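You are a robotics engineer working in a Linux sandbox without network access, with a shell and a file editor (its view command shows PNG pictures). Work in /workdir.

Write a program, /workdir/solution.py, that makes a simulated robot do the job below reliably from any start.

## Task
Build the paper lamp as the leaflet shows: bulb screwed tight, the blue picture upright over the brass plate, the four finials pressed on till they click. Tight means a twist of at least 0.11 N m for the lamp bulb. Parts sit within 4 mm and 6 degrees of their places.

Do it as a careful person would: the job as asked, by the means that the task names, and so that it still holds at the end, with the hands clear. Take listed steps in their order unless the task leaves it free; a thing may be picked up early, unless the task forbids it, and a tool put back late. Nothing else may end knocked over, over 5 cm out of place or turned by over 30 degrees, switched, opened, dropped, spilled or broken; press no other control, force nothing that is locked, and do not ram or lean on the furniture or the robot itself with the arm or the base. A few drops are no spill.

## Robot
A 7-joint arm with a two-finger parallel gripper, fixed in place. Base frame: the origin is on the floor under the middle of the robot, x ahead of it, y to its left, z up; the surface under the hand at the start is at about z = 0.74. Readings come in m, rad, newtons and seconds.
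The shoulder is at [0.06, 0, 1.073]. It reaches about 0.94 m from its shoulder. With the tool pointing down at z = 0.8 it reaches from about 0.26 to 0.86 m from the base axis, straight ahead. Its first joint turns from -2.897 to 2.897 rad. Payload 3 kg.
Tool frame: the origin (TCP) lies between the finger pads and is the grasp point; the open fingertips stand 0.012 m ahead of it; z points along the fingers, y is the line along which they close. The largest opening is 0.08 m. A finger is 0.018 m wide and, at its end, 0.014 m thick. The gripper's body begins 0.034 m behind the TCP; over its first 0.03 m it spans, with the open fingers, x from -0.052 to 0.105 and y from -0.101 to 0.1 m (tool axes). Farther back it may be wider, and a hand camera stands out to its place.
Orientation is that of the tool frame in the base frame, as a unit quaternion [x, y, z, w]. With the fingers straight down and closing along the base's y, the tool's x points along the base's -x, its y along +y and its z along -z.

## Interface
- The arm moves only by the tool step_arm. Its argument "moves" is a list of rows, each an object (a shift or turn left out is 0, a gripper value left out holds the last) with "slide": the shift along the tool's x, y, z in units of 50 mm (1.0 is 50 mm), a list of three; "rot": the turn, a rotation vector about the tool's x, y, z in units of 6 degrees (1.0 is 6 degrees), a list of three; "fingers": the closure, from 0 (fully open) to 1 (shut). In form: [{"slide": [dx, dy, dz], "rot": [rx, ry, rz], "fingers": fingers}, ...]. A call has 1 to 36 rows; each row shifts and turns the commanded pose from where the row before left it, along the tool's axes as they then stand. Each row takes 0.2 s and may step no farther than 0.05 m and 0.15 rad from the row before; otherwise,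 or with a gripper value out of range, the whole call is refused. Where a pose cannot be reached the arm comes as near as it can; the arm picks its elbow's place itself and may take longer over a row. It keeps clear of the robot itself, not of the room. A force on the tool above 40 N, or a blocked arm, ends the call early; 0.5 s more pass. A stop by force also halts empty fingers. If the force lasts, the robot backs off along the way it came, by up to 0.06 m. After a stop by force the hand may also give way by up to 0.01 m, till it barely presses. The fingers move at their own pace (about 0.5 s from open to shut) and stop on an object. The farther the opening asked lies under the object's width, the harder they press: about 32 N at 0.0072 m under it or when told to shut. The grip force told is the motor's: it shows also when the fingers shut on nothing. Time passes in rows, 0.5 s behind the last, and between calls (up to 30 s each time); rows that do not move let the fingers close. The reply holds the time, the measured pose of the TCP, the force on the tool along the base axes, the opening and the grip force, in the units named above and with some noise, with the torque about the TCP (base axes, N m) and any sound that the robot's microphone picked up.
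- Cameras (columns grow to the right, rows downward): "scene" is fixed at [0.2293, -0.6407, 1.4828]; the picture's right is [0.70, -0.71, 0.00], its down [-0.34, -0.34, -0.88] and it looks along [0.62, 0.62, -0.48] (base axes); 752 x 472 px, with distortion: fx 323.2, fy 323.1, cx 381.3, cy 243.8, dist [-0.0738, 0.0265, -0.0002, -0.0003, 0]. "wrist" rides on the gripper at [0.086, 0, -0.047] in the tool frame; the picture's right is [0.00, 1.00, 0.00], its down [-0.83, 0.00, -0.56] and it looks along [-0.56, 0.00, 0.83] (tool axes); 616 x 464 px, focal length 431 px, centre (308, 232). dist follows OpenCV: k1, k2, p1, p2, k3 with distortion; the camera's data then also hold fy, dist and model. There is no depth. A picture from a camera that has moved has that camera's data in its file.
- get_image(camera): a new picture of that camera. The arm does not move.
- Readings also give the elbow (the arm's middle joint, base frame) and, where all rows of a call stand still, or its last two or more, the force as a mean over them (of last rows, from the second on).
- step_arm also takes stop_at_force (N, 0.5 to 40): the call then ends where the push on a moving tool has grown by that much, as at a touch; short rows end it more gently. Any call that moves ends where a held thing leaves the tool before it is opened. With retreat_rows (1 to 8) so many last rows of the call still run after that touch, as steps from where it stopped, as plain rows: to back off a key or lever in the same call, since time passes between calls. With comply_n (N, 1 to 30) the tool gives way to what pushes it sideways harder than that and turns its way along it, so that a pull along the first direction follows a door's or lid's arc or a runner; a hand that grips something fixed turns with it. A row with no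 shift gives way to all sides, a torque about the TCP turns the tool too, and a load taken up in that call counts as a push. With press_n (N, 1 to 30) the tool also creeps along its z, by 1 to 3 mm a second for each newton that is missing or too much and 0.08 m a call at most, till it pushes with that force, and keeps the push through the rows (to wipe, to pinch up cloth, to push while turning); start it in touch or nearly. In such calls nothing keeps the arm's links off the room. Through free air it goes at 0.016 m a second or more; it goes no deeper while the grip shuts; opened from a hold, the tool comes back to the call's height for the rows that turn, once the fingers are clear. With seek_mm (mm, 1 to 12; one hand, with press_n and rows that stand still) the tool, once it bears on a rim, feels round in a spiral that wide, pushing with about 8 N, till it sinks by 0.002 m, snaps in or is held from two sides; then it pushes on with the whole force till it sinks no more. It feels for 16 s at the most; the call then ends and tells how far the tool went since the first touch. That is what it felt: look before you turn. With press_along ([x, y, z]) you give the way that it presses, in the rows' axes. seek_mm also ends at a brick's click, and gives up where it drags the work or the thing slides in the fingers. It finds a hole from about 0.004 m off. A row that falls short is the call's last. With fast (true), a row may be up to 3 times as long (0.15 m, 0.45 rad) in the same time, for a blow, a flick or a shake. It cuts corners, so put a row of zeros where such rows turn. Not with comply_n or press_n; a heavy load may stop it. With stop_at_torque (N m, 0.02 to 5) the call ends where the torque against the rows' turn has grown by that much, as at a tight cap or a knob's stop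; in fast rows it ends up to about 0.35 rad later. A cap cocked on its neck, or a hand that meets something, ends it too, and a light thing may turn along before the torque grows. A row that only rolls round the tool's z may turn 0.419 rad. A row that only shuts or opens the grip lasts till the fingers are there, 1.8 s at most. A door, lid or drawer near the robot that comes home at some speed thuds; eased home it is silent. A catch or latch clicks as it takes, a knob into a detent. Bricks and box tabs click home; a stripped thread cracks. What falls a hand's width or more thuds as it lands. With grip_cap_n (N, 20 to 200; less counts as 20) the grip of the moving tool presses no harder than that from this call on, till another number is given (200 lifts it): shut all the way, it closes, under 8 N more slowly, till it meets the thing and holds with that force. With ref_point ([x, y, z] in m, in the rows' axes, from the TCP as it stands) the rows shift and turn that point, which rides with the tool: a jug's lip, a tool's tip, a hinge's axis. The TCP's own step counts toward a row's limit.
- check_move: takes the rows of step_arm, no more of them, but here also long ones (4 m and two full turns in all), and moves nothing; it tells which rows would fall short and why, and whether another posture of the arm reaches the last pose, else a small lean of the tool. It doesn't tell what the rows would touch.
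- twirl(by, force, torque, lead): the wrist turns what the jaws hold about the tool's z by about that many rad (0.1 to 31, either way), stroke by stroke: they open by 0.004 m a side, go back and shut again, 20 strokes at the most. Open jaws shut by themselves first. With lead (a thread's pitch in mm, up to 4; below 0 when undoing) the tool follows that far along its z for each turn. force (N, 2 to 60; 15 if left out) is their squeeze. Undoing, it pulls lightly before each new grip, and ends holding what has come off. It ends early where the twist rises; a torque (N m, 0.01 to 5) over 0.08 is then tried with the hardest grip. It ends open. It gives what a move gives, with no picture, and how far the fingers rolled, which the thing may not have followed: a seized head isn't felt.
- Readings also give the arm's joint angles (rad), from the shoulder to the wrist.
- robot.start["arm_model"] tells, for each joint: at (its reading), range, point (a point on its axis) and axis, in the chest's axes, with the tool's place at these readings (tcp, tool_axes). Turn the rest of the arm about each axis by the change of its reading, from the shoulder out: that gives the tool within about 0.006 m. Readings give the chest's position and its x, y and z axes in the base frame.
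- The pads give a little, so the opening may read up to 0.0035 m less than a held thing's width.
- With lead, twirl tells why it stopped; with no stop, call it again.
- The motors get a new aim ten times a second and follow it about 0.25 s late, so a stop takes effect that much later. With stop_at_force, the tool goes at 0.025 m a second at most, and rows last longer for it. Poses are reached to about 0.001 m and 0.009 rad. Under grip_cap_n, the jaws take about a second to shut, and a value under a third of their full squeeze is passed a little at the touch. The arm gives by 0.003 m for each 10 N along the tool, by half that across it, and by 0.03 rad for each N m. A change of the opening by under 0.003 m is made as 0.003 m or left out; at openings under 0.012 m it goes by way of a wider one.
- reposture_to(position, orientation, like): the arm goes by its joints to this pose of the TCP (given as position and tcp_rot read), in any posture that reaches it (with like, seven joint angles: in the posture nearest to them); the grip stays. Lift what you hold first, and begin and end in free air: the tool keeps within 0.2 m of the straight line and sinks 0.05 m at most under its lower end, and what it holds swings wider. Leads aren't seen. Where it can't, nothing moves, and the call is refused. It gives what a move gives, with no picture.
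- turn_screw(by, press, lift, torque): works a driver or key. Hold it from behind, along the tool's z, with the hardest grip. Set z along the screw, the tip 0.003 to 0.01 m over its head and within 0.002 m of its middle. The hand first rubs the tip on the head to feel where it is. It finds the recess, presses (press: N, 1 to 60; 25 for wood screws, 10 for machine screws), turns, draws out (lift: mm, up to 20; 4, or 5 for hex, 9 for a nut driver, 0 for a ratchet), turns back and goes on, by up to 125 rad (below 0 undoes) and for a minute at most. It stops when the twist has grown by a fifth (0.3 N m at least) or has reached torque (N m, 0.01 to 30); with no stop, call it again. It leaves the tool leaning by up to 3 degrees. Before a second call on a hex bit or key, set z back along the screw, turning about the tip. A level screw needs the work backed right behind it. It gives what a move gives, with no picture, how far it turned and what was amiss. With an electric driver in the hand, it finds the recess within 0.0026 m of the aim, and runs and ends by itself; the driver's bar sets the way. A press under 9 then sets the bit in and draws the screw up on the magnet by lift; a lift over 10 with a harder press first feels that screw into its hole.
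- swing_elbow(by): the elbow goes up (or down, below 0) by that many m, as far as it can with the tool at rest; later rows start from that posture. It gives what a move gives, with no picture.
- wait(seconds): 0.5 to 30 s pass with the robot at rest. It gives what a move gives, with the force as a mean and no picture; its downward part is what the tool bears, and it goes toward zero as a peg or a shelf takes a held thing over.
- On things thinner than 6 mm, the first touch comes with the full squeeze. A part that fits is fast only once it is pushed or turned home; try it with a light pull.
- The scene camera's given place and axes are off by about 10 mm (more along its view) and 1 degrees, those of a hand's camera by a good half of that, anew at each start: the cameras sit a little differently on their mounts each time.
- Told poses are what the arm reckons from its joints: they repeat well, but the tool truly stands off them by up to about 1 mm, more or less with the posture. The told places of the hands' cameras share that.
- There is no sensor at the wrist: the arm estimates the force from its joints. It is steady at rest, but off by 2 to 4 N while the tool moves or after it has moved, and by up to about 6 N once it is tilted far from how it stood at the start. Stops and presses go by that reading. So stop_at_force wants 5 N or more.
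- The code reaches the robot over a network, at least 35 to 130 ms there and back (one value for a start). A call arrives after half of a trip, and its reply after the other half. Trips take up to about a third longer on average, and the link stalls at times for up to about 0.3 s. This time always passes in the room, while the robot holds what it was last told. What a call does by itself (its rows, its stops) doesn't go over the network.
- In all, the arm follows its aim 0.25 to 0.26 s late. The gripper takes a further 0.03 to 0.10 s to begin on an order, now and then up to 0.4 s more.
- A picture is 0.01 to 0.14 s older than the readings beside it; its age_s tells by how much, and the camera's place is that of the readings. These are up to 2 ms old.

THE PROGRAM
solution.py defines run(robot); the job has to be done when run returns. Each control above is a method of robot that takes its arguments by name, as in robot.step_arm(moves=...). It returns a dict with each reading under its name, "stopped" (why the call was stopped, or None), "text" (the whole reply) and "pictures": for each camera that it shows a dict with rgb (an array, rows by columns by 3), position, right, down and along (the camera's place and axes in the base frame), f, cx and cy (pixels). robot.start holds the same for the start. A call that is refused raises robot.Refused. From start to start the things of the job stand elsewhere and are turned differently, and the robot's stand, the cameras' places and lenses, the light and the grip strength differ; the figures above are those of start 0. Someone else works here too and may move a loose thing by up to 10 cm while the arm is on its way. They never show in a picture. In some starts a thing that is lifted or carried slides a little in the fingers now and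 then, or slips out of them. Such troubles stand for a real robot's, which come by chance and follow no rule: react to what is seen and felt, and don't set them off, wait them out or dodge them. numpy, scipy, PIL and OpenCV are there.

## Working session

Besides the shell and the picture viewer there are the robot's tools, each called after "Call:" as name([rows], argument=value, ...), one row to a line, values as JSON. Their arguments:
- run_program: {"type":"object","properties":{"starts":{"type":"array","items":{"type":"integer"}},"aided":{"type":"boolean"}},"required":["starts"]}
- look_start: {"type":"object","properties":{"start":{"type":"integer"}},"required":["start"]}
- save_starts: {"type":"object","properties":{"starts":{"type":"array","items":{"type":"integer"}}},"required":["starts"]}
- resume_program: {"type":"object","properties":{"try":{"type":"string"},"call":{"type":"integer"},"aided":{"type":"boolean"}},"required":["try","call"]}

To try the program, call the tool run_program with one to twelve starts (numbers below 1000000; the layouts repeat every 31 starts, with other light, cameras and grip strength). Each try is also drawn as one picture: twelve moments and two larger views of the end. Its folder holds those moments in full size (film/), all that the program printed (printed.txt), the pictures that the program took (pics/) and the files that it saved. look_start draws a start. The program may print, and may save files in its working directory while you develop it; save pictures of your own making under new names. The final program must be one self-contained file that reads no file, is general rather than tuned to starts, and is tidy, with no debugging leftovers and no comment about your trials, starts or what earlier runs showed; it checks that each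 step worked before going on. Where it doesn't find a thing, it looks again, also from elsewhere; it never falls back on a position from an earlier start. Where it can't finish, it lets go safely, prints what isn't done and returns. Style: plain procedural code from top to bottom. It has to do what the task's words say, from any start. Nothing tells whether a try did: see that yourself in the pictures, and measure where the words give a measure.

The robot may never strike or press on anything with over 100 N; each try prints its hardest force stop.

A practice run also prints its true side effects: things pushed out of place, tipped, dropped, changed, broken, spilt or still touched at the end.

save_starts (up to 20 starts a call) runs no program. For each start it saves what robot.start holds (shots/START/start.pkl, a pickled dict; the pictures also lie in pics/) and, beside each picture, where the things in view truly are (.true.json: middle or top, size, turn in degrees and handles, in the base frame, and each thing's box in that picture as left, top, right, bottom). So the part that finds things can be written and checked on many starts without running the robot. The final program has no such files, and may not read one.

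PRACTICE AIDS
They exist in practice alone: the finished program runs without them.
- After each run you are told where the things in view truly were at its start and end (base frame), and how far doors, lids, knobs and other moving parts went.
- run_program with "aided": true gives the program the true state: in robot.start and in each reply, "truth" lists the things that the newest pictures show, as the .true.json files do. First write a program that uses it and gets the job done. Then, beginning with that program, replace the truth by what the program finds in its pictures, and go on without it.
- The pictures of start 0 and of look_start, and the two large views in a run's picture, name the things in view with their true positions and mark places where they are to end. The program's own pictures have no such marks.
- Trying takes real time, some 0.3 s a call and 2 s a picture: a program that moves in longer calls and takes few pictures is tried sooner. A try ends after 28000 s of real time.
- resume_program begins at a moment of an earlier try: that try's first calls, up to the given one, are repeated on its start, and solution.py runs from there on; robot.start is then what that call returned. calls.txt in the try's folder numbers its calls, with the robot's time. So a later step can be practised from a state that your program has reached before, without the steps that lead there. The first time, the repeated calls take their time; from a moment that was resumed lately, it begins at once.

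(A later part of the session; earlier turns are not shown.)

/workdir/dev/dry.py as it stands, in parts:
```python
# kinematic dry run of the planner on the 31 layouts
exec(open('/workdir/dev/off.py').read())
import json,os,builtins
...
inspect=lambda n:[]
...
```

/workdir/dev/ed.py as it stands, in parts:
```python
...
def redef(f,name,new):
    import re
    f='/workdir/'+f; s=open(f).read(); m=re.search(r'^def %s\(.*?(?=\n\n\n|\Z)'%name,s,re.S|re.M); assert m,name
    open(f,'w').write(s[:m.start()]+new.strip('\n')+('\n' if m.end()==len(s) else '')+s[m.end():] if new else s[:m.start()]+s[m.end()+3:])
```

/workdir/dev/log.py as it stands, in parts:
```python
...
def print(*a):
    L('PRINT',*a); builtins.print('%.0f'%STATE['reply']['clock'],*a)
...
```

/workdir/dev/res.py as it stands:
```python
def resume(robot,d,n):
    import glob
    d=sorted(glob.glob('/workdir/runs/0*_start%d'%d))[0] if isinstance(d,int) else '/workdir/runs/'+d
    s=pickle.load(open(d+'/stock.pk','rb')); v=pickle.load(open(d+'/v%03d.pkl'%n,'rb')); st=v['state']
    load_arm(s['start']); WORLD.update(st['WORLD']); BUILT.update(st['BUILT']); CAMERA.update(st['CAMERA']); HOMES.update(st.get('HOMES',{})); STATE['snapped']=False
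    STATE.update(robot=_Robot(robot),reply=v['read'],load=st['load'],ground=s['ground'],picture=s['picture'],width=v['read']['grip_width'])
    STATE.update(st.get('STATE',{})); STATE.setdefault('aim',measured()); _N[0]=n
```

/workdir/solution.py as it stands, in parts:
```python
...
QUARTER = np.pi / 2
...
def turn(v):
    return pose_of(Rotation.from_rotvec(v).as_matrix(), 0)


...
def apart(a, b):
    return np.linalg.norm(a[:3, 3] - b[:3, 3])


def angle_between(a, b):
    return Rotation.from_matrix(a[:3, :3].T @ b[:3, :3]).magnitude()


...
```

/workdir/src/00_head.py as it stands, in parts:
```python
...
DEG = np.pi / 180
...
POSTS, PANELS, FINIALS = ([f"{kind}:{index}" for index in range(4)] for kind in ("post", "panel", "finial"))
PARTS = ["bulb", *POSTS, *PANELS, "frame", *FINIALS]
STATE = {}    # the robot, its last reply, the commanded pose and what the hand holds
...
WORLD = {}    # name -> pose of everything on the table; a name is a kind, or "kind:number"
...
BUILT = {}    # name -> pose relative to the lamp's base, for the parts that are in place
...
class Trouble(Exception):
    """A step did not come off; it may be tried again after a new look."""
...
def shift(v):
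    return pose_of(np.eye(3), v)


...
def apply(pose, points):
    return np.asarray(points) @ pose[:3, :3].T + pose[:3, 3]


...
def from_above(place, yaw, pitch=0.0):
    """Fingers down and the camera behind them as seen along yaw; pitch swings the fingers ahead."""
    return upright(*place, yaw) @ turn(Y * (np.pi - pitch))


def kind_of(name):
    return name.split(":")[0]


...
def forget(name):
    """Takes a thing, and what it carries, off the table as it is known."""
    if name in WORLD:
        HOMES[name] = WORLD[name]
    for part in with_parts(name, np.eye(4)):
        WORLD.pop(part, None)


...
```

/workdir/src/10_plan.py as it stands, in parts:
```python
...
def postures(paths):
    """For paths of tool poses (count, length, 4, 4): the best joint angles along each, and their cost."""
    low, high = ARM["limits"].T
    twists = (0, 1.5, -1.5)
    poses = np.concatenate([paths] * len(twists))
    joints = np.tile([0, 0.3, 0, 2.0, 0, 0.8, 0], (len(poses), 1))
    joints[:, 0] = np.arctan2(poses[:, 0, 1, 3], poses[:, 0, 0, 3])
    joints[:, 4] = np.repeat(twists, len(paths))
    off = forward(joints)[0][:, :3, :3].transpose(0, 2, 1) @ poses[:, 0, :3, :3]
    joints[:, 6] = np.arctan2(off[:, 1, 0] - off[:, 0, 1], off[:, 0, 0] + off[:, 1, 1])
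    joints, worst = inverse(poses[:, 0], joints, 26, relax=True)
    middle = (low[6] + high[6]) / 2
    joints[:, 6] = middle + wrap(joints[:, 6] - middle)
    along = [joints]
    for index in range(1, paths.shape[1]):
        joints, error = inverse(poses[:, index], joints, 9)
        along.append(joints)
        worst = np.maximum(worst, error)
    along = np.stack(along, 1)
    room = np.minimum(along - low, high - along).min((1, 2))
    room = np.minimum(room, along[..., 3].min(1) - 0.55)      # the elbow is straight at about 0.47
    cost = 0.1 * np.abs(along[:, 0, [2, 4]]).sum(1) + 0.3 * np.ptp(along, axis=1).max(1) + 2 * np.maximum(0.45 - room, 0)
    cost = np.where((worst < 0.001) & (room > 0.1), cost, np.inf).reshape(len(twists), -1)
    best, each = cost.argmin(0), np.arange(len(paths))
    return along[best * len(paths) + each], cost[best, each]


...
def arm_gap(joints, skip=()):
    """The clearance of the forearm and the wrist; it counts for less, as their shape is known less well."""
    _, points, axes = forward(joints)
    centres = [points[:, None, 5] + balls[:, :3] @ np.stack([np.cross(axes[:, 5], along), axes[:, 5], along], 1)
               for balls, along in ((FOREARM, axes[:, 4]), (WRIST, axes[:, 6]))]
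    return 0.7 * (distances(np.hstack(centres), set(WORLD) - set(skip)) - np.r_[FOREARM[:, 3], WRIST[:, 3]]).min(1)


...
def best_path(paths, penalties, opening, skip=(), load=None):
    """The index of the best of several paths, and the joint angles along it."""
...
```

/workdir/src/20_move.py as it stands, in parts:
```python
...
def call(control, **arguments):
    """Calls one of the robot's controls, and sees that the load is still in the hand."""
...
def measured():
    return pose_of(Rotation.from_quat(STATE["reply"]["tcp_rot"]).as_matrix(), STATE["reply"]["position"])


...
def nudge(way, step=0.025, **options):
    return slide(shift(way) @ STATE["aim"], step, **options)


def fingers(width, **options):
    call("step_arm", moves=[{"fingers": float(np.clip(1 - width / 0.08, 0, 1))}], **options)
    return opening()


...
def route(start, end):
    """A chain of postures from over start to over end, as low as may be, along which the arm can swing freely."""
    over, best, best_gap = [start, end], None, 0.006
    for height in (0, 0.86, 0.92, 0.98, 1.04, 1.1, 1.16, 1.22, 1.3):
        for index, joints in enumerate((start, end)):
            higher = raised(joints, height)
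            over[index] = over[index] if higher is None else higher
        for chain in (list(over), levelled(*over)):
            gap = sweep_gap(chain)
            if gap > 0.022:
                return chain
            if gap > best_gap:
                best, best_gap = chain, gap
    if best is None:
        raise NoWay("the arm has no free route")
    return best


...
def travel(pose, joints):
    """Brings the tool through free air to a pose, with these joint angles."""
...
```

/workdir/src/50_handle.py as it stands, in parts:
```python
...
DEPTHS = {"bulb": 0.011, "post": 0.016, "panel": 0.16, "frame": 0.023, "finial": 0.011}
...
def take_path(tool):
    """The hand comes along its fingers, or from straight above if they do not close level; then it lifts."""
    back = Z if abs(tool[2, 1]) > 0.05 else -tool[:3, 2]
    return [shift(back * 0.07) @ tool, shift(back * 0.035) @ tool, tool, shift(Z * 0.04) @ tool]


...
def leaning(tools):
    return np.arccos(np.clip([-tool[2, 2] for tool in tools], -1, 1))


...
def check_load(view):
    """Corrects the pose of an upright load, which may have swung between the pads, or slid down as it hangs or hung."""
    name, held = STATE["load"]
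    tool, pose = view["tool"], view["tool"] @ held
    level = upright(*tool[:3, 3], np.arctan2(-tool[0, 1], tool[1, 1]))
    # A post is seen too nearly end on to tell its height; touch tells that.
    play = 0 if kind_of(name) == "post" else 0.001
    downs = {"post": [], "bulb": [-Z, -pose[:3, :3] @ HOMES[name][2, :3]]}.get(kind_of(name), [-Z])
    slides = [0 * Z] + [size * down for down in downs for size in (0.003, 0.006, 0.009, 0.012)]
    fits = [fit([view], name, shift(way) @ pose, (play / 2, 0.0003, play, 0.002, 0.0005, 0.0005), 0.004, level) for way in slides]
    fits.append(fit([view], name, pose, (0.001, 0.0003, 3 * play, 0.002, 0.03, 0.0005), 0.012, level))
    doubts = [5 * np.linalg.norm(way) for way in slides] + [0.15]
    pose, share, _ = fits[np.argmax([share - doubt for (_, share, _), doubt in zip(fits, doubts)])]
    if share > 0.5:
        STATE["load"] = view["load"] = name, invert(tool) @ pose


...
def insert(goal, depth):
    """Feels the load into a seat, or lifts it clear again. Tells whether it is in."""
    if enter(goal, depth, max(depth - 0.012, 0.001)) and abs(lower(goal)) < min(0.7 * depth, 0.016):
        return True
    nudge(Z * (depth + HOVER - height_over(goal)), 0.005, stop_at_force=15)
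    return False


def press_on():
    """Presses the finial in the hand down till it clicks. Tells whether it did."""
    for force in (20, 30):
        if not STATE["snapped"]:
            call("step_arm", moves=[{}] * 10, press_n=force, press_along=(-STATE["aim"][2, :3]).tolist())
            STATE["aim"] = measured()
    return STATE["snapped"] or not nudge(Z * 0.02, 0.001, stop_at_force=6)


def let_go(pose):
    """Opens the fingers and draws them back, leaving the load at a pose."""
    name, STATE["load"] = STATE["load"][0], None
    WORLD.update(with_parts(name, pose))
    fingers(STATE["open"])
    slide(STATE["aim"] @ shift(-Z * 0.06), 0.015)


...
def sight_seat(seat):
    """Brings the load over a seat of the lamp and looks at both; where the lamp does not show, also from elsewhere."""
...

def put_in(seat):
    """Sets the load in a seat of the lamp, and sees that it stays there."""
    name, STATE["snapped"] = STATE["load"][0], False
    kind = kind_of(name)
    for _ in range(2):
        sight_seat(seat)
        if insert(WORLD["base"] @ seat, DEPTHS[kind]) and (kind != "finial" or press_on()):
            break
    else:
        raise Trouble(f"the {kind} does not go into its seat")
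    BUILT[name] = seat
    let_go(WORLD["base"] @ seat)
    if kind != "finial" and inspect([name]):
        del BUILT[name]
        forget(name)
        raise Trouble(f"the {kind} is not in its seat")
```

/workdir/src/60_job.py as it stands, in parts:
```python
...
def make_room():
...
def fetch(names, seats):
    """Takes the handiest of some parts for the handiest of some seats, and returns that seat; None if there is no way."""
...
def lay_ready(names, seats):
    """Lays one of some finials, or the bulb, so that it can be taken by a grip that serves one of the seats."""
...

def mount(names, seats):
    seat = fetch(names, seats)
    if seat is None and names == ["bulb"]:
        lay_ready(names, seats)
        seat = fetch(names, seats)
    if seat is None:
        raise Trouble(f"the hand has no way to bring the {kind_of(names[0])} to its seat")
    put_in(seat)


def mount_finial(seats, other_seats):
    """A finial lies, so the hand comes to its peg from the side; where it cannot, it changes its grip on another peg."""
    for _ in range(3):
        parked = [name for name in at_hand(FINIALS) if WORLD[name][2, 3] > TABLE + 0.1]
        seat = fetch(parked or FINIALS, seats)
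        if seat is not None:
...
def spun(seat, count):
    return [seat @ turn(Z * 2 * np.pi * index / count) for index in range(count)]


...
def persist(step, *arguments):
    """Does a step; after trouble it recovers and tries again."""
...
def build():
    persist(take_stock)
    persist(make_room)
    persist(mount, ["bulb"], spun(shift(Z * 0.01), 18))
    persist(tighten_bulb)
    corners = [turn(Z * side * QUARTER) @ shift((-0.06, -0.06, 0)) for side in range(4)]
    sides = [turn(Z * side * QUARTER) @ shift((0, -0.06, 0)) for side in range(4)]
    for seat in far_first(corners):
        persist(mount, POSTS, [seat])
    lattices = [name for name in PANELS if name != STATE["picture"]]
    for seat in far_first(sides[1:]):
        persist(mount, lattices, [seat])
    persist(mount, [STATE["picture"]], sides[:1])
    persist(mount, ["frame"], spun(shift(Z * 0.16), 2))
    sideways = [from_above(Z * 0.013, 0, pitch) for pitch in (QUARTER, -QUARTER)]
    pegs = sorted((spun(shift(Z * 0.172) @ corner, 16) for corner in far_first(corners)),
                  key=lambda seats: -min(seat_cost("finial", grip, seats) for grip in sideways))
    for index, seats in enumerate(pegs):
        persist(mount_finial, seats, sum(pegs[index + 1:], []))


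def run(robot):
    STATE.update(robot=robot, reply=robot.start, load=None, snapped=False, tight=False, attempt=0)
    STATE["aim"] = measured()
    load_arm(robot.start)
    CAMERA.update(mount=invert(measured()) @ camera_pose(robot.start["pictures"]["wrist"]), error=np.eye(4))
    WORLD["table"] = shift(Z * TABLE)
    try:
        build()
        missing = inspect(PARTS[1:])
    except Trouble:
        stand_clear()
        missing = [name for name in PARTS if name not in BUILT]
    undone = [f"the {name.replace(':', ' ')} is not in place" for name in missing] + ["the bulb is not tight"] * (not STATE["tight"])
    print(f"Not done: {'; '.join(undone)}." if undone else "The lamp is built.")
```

```bash
cd /workdir && cp -r src src_027 && cat > /tmp/e1.py <<'E'
import sys; sys.path.insert(0,'/workdir/dev'); from ed import *
# 1: the site is chosen again when the bulb's step is retried
sub('src/60_job.py','''def mount(names, seats):
    seat = fetch(names, seats)
    if seat is None and names == ["bulb"]:
        lay_ready(names, seats)
        seat = fetch(names, seats)
    if seat is None:
        raise Trouble(f"the hand has no way to bring the {kind_of(names[0])} to its seat")
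    put_in(seat)
''','''def mount(names, seats):
    seat = fetch(names, seats)
    if seat is None and names == ["bulb"]:
        lay_ready(names, seats)
        seat = fetch(names, seats)
    if seat is None:
        raise Trouble(f"the hand has no way to bring the {kind_of(names[0])} to its seat")
    put_in(seat)


def mount_bulb():
    """The empty base is first set where the whole lamp can be built."""
    make_room()
    mount(["bulb"], spun(shift(Z * 0.01), 18))
''')
sub('src/60_job.py','''    persist(make_room)
    persist(mount, ["bulb"], spun(shift(Z * 0.01), 18))
''','''    persist(mount_bulb)
''')
# 2: panel slides
sub('src/50_handle.py','min(0.7 * depth, 0.016)','min(0.7 * depth, 0.028)')
sub('src/50_handle.py','''    slides = [0 * Z] + [size * down for down in downs for size in (0.003, 0.006, 0.009, 0.012)]
''','''    slides = [0 * Z] + [0.003 * count * down for down in downs for count in range(1, 9 if kind_of(name) == "panel" else 5)]
''')
sub('src/50_handle.py','''[5 * np.linalg.norm(way) for way in slides]''','''[min(5 * np.linalg.norm(way), 0.08) for way in slides]''')
sub('src/20_move.py','gap > 0.022','gap > 0.03')
sub('src/10_plan.py','return 0.7 * (distances','return 0.8 * (distances')
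sub('src/10_plan.py','min(1) - 0.55)','min(1) - 0.53)')
# 3: finial click
redef('src/50_handle.py','press_on','''
def press_down(force):
    """Pushes straight down, unless the click has been heard already."""
    if not STATE["snapped"]:
        call("step_arm", moves=[{}] * 10, press_n=force, press_along=(-STATE["aim"][2, :3]).tolist())
        STATE["aim"] = measured()


def push_home(name):
    """Pushes on the top of a loose finial with the end of a finger. Tells whether it clicked."""
    tools = [from_above(apply(WORLD[name], Z * 0.0335), yaw * DEG, pitch * DEG) @ shift((0, 0.006, -0.012))
             for yaw in range(0, 360, 30) for pitch in (0, 10)]
    index, joints = best_path([take_path(tool) for tool in tools], 3 * leaning(tools), 0, [name])
    fingers(0)
    travel(shift(Z * 0.03) @ tools[index], joints[1])
    if not nudge(-Z * 0.036, 0.002, stop_at_force=6):
        for force in (20, 32):
            press_down(force)
    nudge(Z * 0.04, 0.01)
    return STATE["snapped"]
''')
redef('src/50_handle.py','put_in','''
def put_in(seat):
    """Sets the load in a seat of the lamp, and sees that it stays there; a finial has to click."""
    name, STATE["snapped"] = STATE["load"][0], False
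    kind = kind_of(name)
    for _ in range(2):
        sight_seat(seat)
        if insert(WORLD["base"] @ seat, DEPTHS[kind]):
            break
    else:
        raise Trouble(f"the {kind} does not go into its seat")
    if kind == "finial":
        press_down(20)
    let_go(WORLD["base"] @ seat)
    if kind == "finial" and not (STATE["snapped"] or push_home(name)):
        raise Trouble("the finial does not click")
    BUILT[name] = seat
    if kind != "finial" and inspect([name]):
        del BUILT[name]
        forget(name)
        raise Trouble(f"the {kind} is not in its seat")
''')
# 4
sub('src/60_job.py','inspect(PARTS[1:])','inspect(["frame", *FINIALS])')
E
python3 /tmp/e1.py && cat dev/res.py dev/dry.py dev/dryall.sh
```

```text
def resume(robot,d,n):
    import glob
    d=sorted(glob.glob('/workdir/runs/0*_start%d'%d))[0] if isinstance(d,int) else '/workdir/runs/'+d
    s=pickle.load(open(d+'/stock.pk','rb')); v=pickle.load(open(d+'/v%03d.pkl'%n,'rb')); st=v['state']
    load_arm(s['start']); WORLD.update(st['WORLD']); BUILT.update(st['BUILT']); CAMERA.update(st['CAMERA']); HOMES.update(st.get('HOMES',{})); STATE['snapped']=False
    STATE.update(robot=_Robot(robot),reply=v['read'],load=st['load'],ground=s['ground'],picture=s['picture'],width=v['read']['grip_width'])
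    STATE.update(st.get('STATE',{})); STATE.setdefault('aim',measured()); _N[0]=n
# kinematic dry run of the planner on the 31 layouts
exec(open('/workdir/dev/off.py').read())
import json,os,builtins
np.set_printoptions(precision=3)
class Rb:
    class Refused(Exception): pass
    def __init__(s,st): s.q=np.array(st['joint angles']); s.w=0.08; s.obj=0; s.P=forward(s.q[None])[0][0]; s.bad=0
    def r(s,text=''): return {'position':s.P[:3,3],'tcp_rot':Rotation.from_matrix(s.P[:3,:3]).as_quat(),'grip_width':s.w,'joint angles':s.q,'stopped':None,'text':text,'clock':0}
    def wait(s,**k): return s.r()
    def twirl(s,**k): return s.r('rose to the torque')
    def reposture_to(s,position,orientation,like): s.q=np.array(like); s.P=pose_of(Rotation.from_quat(orientation).as_matrix(),position); return s.r()
    def step_arm(s,moves,**k):
        for m in moves:
            s.P=s.P@shift(np.array(m.get('slide',(0,0,0)))*0.05)@turn(np.array(m.get('rot',(0,0,0)))*6*DEG)
            if 'fingers' in m: s.w=max(0.08*(1-m['fingers']),s.obj if m['fingers']==1 else 0)
        q,e=inverse(s.P[None],s.q[None],15); s.q=q[0]
        if e[0]>0.002: OUT.append('IK!')
        return s.r('snap')
OUT=[]
def print(*a):
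    OUT.append(' '.join(map(str,a)).replace('Trouble: the hand has no way to bring the','NOWAY'))
    if sum('.' in o for o in OUT)>1: raise Trouble('x')
look=lambda:{}; follow=lambda *a:True; check_load=lambda v:None; look_again=lambda:None
def lower(goal): slide(tool_for(goal)); return 0
def enter(goal,depth,floor): slide(tool_for(goal)); return True
inspect=lambda n:[]
_take=take
def take(n,g,w,j,anyhow=False):
    STATE['robot'].obj=GRIPS[kind_of(n)][1]-0.001; OUT.append('%s%s/%.0f'%(n[0]+n[1]+n[-1],'w%.0f'%(w*1000) if abs(w-open_width(n))>0.001 else '',np.arccos(min(1,-(WORLD[n]@g)[2,2]))/DEG)); _take(n,g,w,j,anyhow)
_pd=put_down
def put_down(g): OUT.append('->%.0f'%(apart(g,HOMES[STATE["load"][0]])*1000)); _pd(g)
_pk=park
def park(g): OUT.append('park'); _pk(g)
LEAF=json.load(open('/workdir/dev/leaf.json')) if os.path.exists('/workdir/dev/leaf.json') else {}
def layout(s):
    T={}
    for c in('scene','wrist'):
        for t in json.load(open(f'/workdir/shots/{s}/pics/000_{c}.true.json'))['things']: T[tuple(t['centre'])]=t
    T=list(T.values()); W={}; k=0
    for t in T:
        c=t['centre']; n=t['name']; a=t['yaw']*DEG
        if n=='paper lamp base': W['base']=upright(c[0],c[1],0.773,a)
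        if n=='lamp top frame': W['frame']=upright(c[0],c[1],0.74,a)
        if n=='lamp post' and abs(a)<0.1: x,y=c[0],c[1]-0.365
        if n=='brass finial': W['finial:%d'%k]=upright(*c,a)@turn(Y*QUARTER)@shift(-Z*0.016); k+=1
        if n=='lamp bulb': W['bulb']=upright(c[0],c[1],0.7555,LEAF.get('b%d'%s,(s*97)%360)*DEG)@turn(Y*75*DEG)@shift(-Z*0.033)
    W.update(with_parts('post rack',upright(x,y+0.29,0.764,0))); W.update(with_parts('panel rack',upright(x-0.06,y-0.27,0.768,-QUARTER))); W['block']=upright(x-0.22,y-0.15,0.764,0)
    far=max(p[0,3]+(0.1 if n=='base' else 0.03) for n,p in W.items() if abs(p[1,3]-y)<0.25)
    l=LEAF.get(str(s),(max(x+0.12,far+0.01),y,-90)); W['leaflet']=upright(l[0],l[1],0.74,l[2]*DEG)@turn(-X*27*DEG)
    return W
def dry(s,rng=None):
    st=pickle.load(open(f'/workdir/shots/{s}/start.pkl','rb')); load_arm(st); WORLD.clear(); BUILT.clear(); STATE.clear(); OUT.clear()
    rb=Rb(st); STATE.update(robot=rb,reply=rb.r(),load=None,aim=rb.P,snapped=False,attempt=0,picture='panel:0'); CAMERA.update(mount=MOUNT,error=np.eye(4))
    WORLD["table"]=shift(Z*TABLE)
    f=f'/workdir/dev/stock/{s}.pk'
    if os.path.exists(f): d=pickle.load(open(f,'rb')); WORLD.update(d['WORLD']); STATE['picture']=d['picture']
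    else: WORLD.update(layout(s))
    if rng is not None: rng(s)
    STATE["ground"] = ground_covered()
    global take_stock; take_stock=lambda *a:None; t=time.time()
    try: build(); ok='ok'
    except Trouble: ok='FAILED'
    builtins.print(s,ok,'%.0fs'%(time.time()-t),' '.join(o for o in OUT if not(o[:2] in('po','pa','fr') and '/' in o and int(o.split('/')[1])<16))[:420],flush=True)
if __name__=='__main__':
    for s in map(int,sys.argv[1:]): dry(s)
export OMP_NUM_THREADS=1 OPENBLAS_NUM_THREADS=1; cd /workdir
(python3 dev/dry.py $(seq 0 2 30) > /tmp/d0.txt 2>&1 &  python3 dev/dry.py $(seq 1 2 30) > /tmp/d1.txt 2>&1; wait); cat /tmp/d0.txt /tmp/d1.txt | sort -n
```

```bash
cd /workdir && head -5 runs/027_start257/calls.txt; grep -n "^392\|^391" runs/027_start257/calls.txt | cut -c1-150; cat > /tmp/r1.py <<'E'

def run(robot):
    resume(robot,'027_start257',392)
    robot=STATE['robot']
    corners = [turn(Z * side * QUARTER) @ shift((-0.06, -0.06, 0)) for side in range(4)]
    pegs=[spun(shift(Z * 0.172) @ c, 16) for c in corners]
    now=shift(-Z*0.043)@measured()@STATE['load'][1]
    seat=min(sum(pegs,[]),key=lambda s:apart(WORLD['base']@s,now)+0.01*angle_between(WORLD['base']@s,now))
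    put_in(seat)
    global press_down
    _pd=press_down
    press_down=lambda f:None if STATE['load'] else _pd(f)
    free=[p for p in pegs if all(apart(p[0],b)>0.01 for b in BUILT.values())]
    for i,seats in enumerate(free): persist(mount_finial,seats,sum(free[i+1:],[]))
    print(inspect(["frame",*FINIALS]))
E
cat src/*.py dev/log.py dev/res.py /tmp/r1.py > solution.py
```

```text
1 1.0 s step_arm
2 7.3 s reposture_to
3 8.5 s wait
4 8.6 s get_image
5 10.6 s reposture_to
391:391 741.8 s wait
392:392 741.8 s get_image
```

Call:
resume_program(try="027_start257", call=392, aided=true)

```text
start 257: the program ran to its end; ended at 973 s after 142 calls; force stops 0; side effects: none; picture: runs/028_start257/film.png
truly, at the start (base frame, m): paper lamp base middle [0.65, 0.125, 0.767], turned 96.0 degrees; lamp post middle [0.75, 0.415, 0.847], turned 0.0 degrees; lamp post middle [0.75, 0.365, 0.847], turned -90.0 degrees; lamp post middle [0.75, 0.315, 0.847], turned 90.0 degrees; lamp post middle [0.75, 0.265, 0.847], turned 180.0 degrees; white lattice panel middle [0.763, -0.22, 0.825], turned -90.0 degrees; white lattice panel middle [0.713, -0.22, 0.825], turned -90.0 degrees; white lattice panel middle [0.667, -0.22, 0.825], turned -90.0 degrees; blue picture panel middle [0.613, -0.22, 0.825], turned -90.0 degrees; lamp top frame middle [0.576, 0.449, 0.769], turned -129.0 degrees; lamp bulb middle [0.532, -0.207, 0.755], turned 83.0 degrees; brass finial middle [0.663, 0.281, 0.749], turned 40.0 degrees; brass finial middle [0.775, 0.07, 0.749], turned 142.0 degrees; brass finial middle [0.499, 0.149, 0.749], turned -110.0 degrees; brass finial middle [0.54, 0.261, 0.749], turned -58.0 degrees
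truly, at the end (base frame, m): paper lamp base middle [0.649, 0.125, 0.767], turned 96.0 degrees; lamp post middle [0.596, 0.059, 0.857], turned 6.0 degrees; lamp post middle [0.583, 0.178, 0.857], turned -83.0 degrees; lamp post middle [0.715, 0.072, 0.857], turned 96.0 degrees; lamp post middle [0.702, 0.191, 0.857], turned -174.0 degrees; white lattice panel middle [0.643, 0.185, 0.853], turned -174.0 degrees; white lattice panel middle [0.589, 0.118, 0.853], turned -84.0 degrees; white lattice panel middle [0.655, 0.066, 0.853], turned 6.0 degrees; blue picture panel middle [0.708, 0.131, 0.853], turned 96.0 degrees; lamp top frame middle [0.649, 0.125, 0.963], turned -84.0 degrees; brass finial middle [0.583, 0.178, 0.962], turned 74.0 degrees; brass finial middle [0.702, 0.191, 0.962], turned 120.0 degrees; brass finial middle [0.596, 0.059, 0.962], turned -86.0 degrees; brass finial middle [0.715, 0.072, 0.962], turned -84.0 degrees
973 []
```

```bash
cd /workdir && grep -n "press_n\|snap\|PRINT\|TAKE" runs/028_start257/log.txt | cut -c1-170; sed -n '/press_n/,+14p' runs/028_start257/log.txt | head -20 | cut -c1-150
```

```text
15: 756.9   #404 step {'press_n': 20} [715.5  67.1 955.6] F [-1.  0. 20.] g 17.0 
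28: 779.7   #417 step {'press_n': 20} [721.   73.7 989.3] F [-1. -1. 20.] g 0.0 ['heard: snap']
30: 783.6 TAKE finial:0 at [650.29 271.55 749.  ] lean 15 skew 15 w 34
51: 814.2 TAKE finial:0 at [587.28 306.4  748.99] lean 0 skew 0 w 34
91: 871.6   #473 step {'press_n': 20} [589.3 181.5 989.7] F [-1. -1. 20.] g 0.0 ['heard: snap']
93: 875.7 TAKE finial:1 at [504.21 164.53 748.99] lean 30 skew 15 w 34
114: 907.4 TAKE finial:1 at [538.51 404.   748.99] lean 0 skew 0 w 34
149: 956.2   #524 step {'press_n': 20} [601.6  61.6 989.8] F [ 0. -1. 20.] g 0.0 ['heard: snap']
168: 972.9 PRINT []
 756.9   #404 step {'press_n': 20} [715.5  67.1 955.6] F [-1.  0. 20.] g 17.0 
 759.5   #405 step  [716.   67.  956.1] F [-1. -0. -0.] g 33.8 
 761.0   #406 step  [719.9   7.4 945.2] F [-1.  1. -1.] g 34.0 
 762.5   #407 step  [720.2   6.9 945.6] F [-0.  2. -3.] g 0.0 
 763.5   #408 step  [ 720.2    6.3 1039.5] F [ 0.  2. -4.] g 0.0 
 765.3   #409 repo  [ 709.1   34.4 1025.8] F [ 0.  0. -3.] g 0.0 
 766.7   #410 repo  [ 699.2   48.9 1025.9] F [ 1.  1. -2.] g 0.0 
 768.1   #411 repo  [ 693.5   55.7 1025.1] F [-0. -0. -0.] g 0.0 
 769.5   #412 repo  [ 693.    58.4 1025.6] F [-0.  0. -2.] g 0.0 
 770.9   #413 repo  [ 697.9   59.8 1026. ] F [ 1. -0. -1.] g 0.0 
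 772.3   #414 repo  [ 707.1   62.8 1025.7] F [ 1. -0. -0.] g 0.0 
 773.7   #415 repo  [ 719.5   73.8 1021. ] F [ 0. -2. -1.] g 0.0 
 775.2   #416 step {'stop_at_force': 6} [720.2  73.5 990.9] F [2. 0. 0.] g 0.0 ['stopped in row 19: the force on the tool changed by as much as was as
 779.7   #417 step {'press_n': 20} [721.   73.7 989.3] F [-1. -1. 20.] g 0.0 ['heard: snap']
 782.2   #418 step  [ 719.4   74.  1015.9] F [ 0.  1. -2.] g 0.0 
 871.6   #473 step {'press_n': 20} [589.3 181.5 989.7] F [-1. -1. 20.] g 0.0 ['heard: snap']
 874.2   #474 step  [ 587.4  180.6 1018. ] F [ 1.  0. -3.] g 0.0 
 875.7 TAKE finial:1 at [504.21 164.53 748.99] lean 30 skew 15 w 34
 875.7   #475 step  [ 587.4  180.7 1017.8] F [ 1.  0. -3.] g 34.0 
 879.4   #476 repo  [479.6 120.9 980.2] F [ 0. -0. -1.] g 34.0 
```

```bash
cd /workdir && cat src/*.py dev/log.py > solution.py && python3 -c "import ast;ast.parse(open('solution.py').read())"
```

```text
(no output)
```

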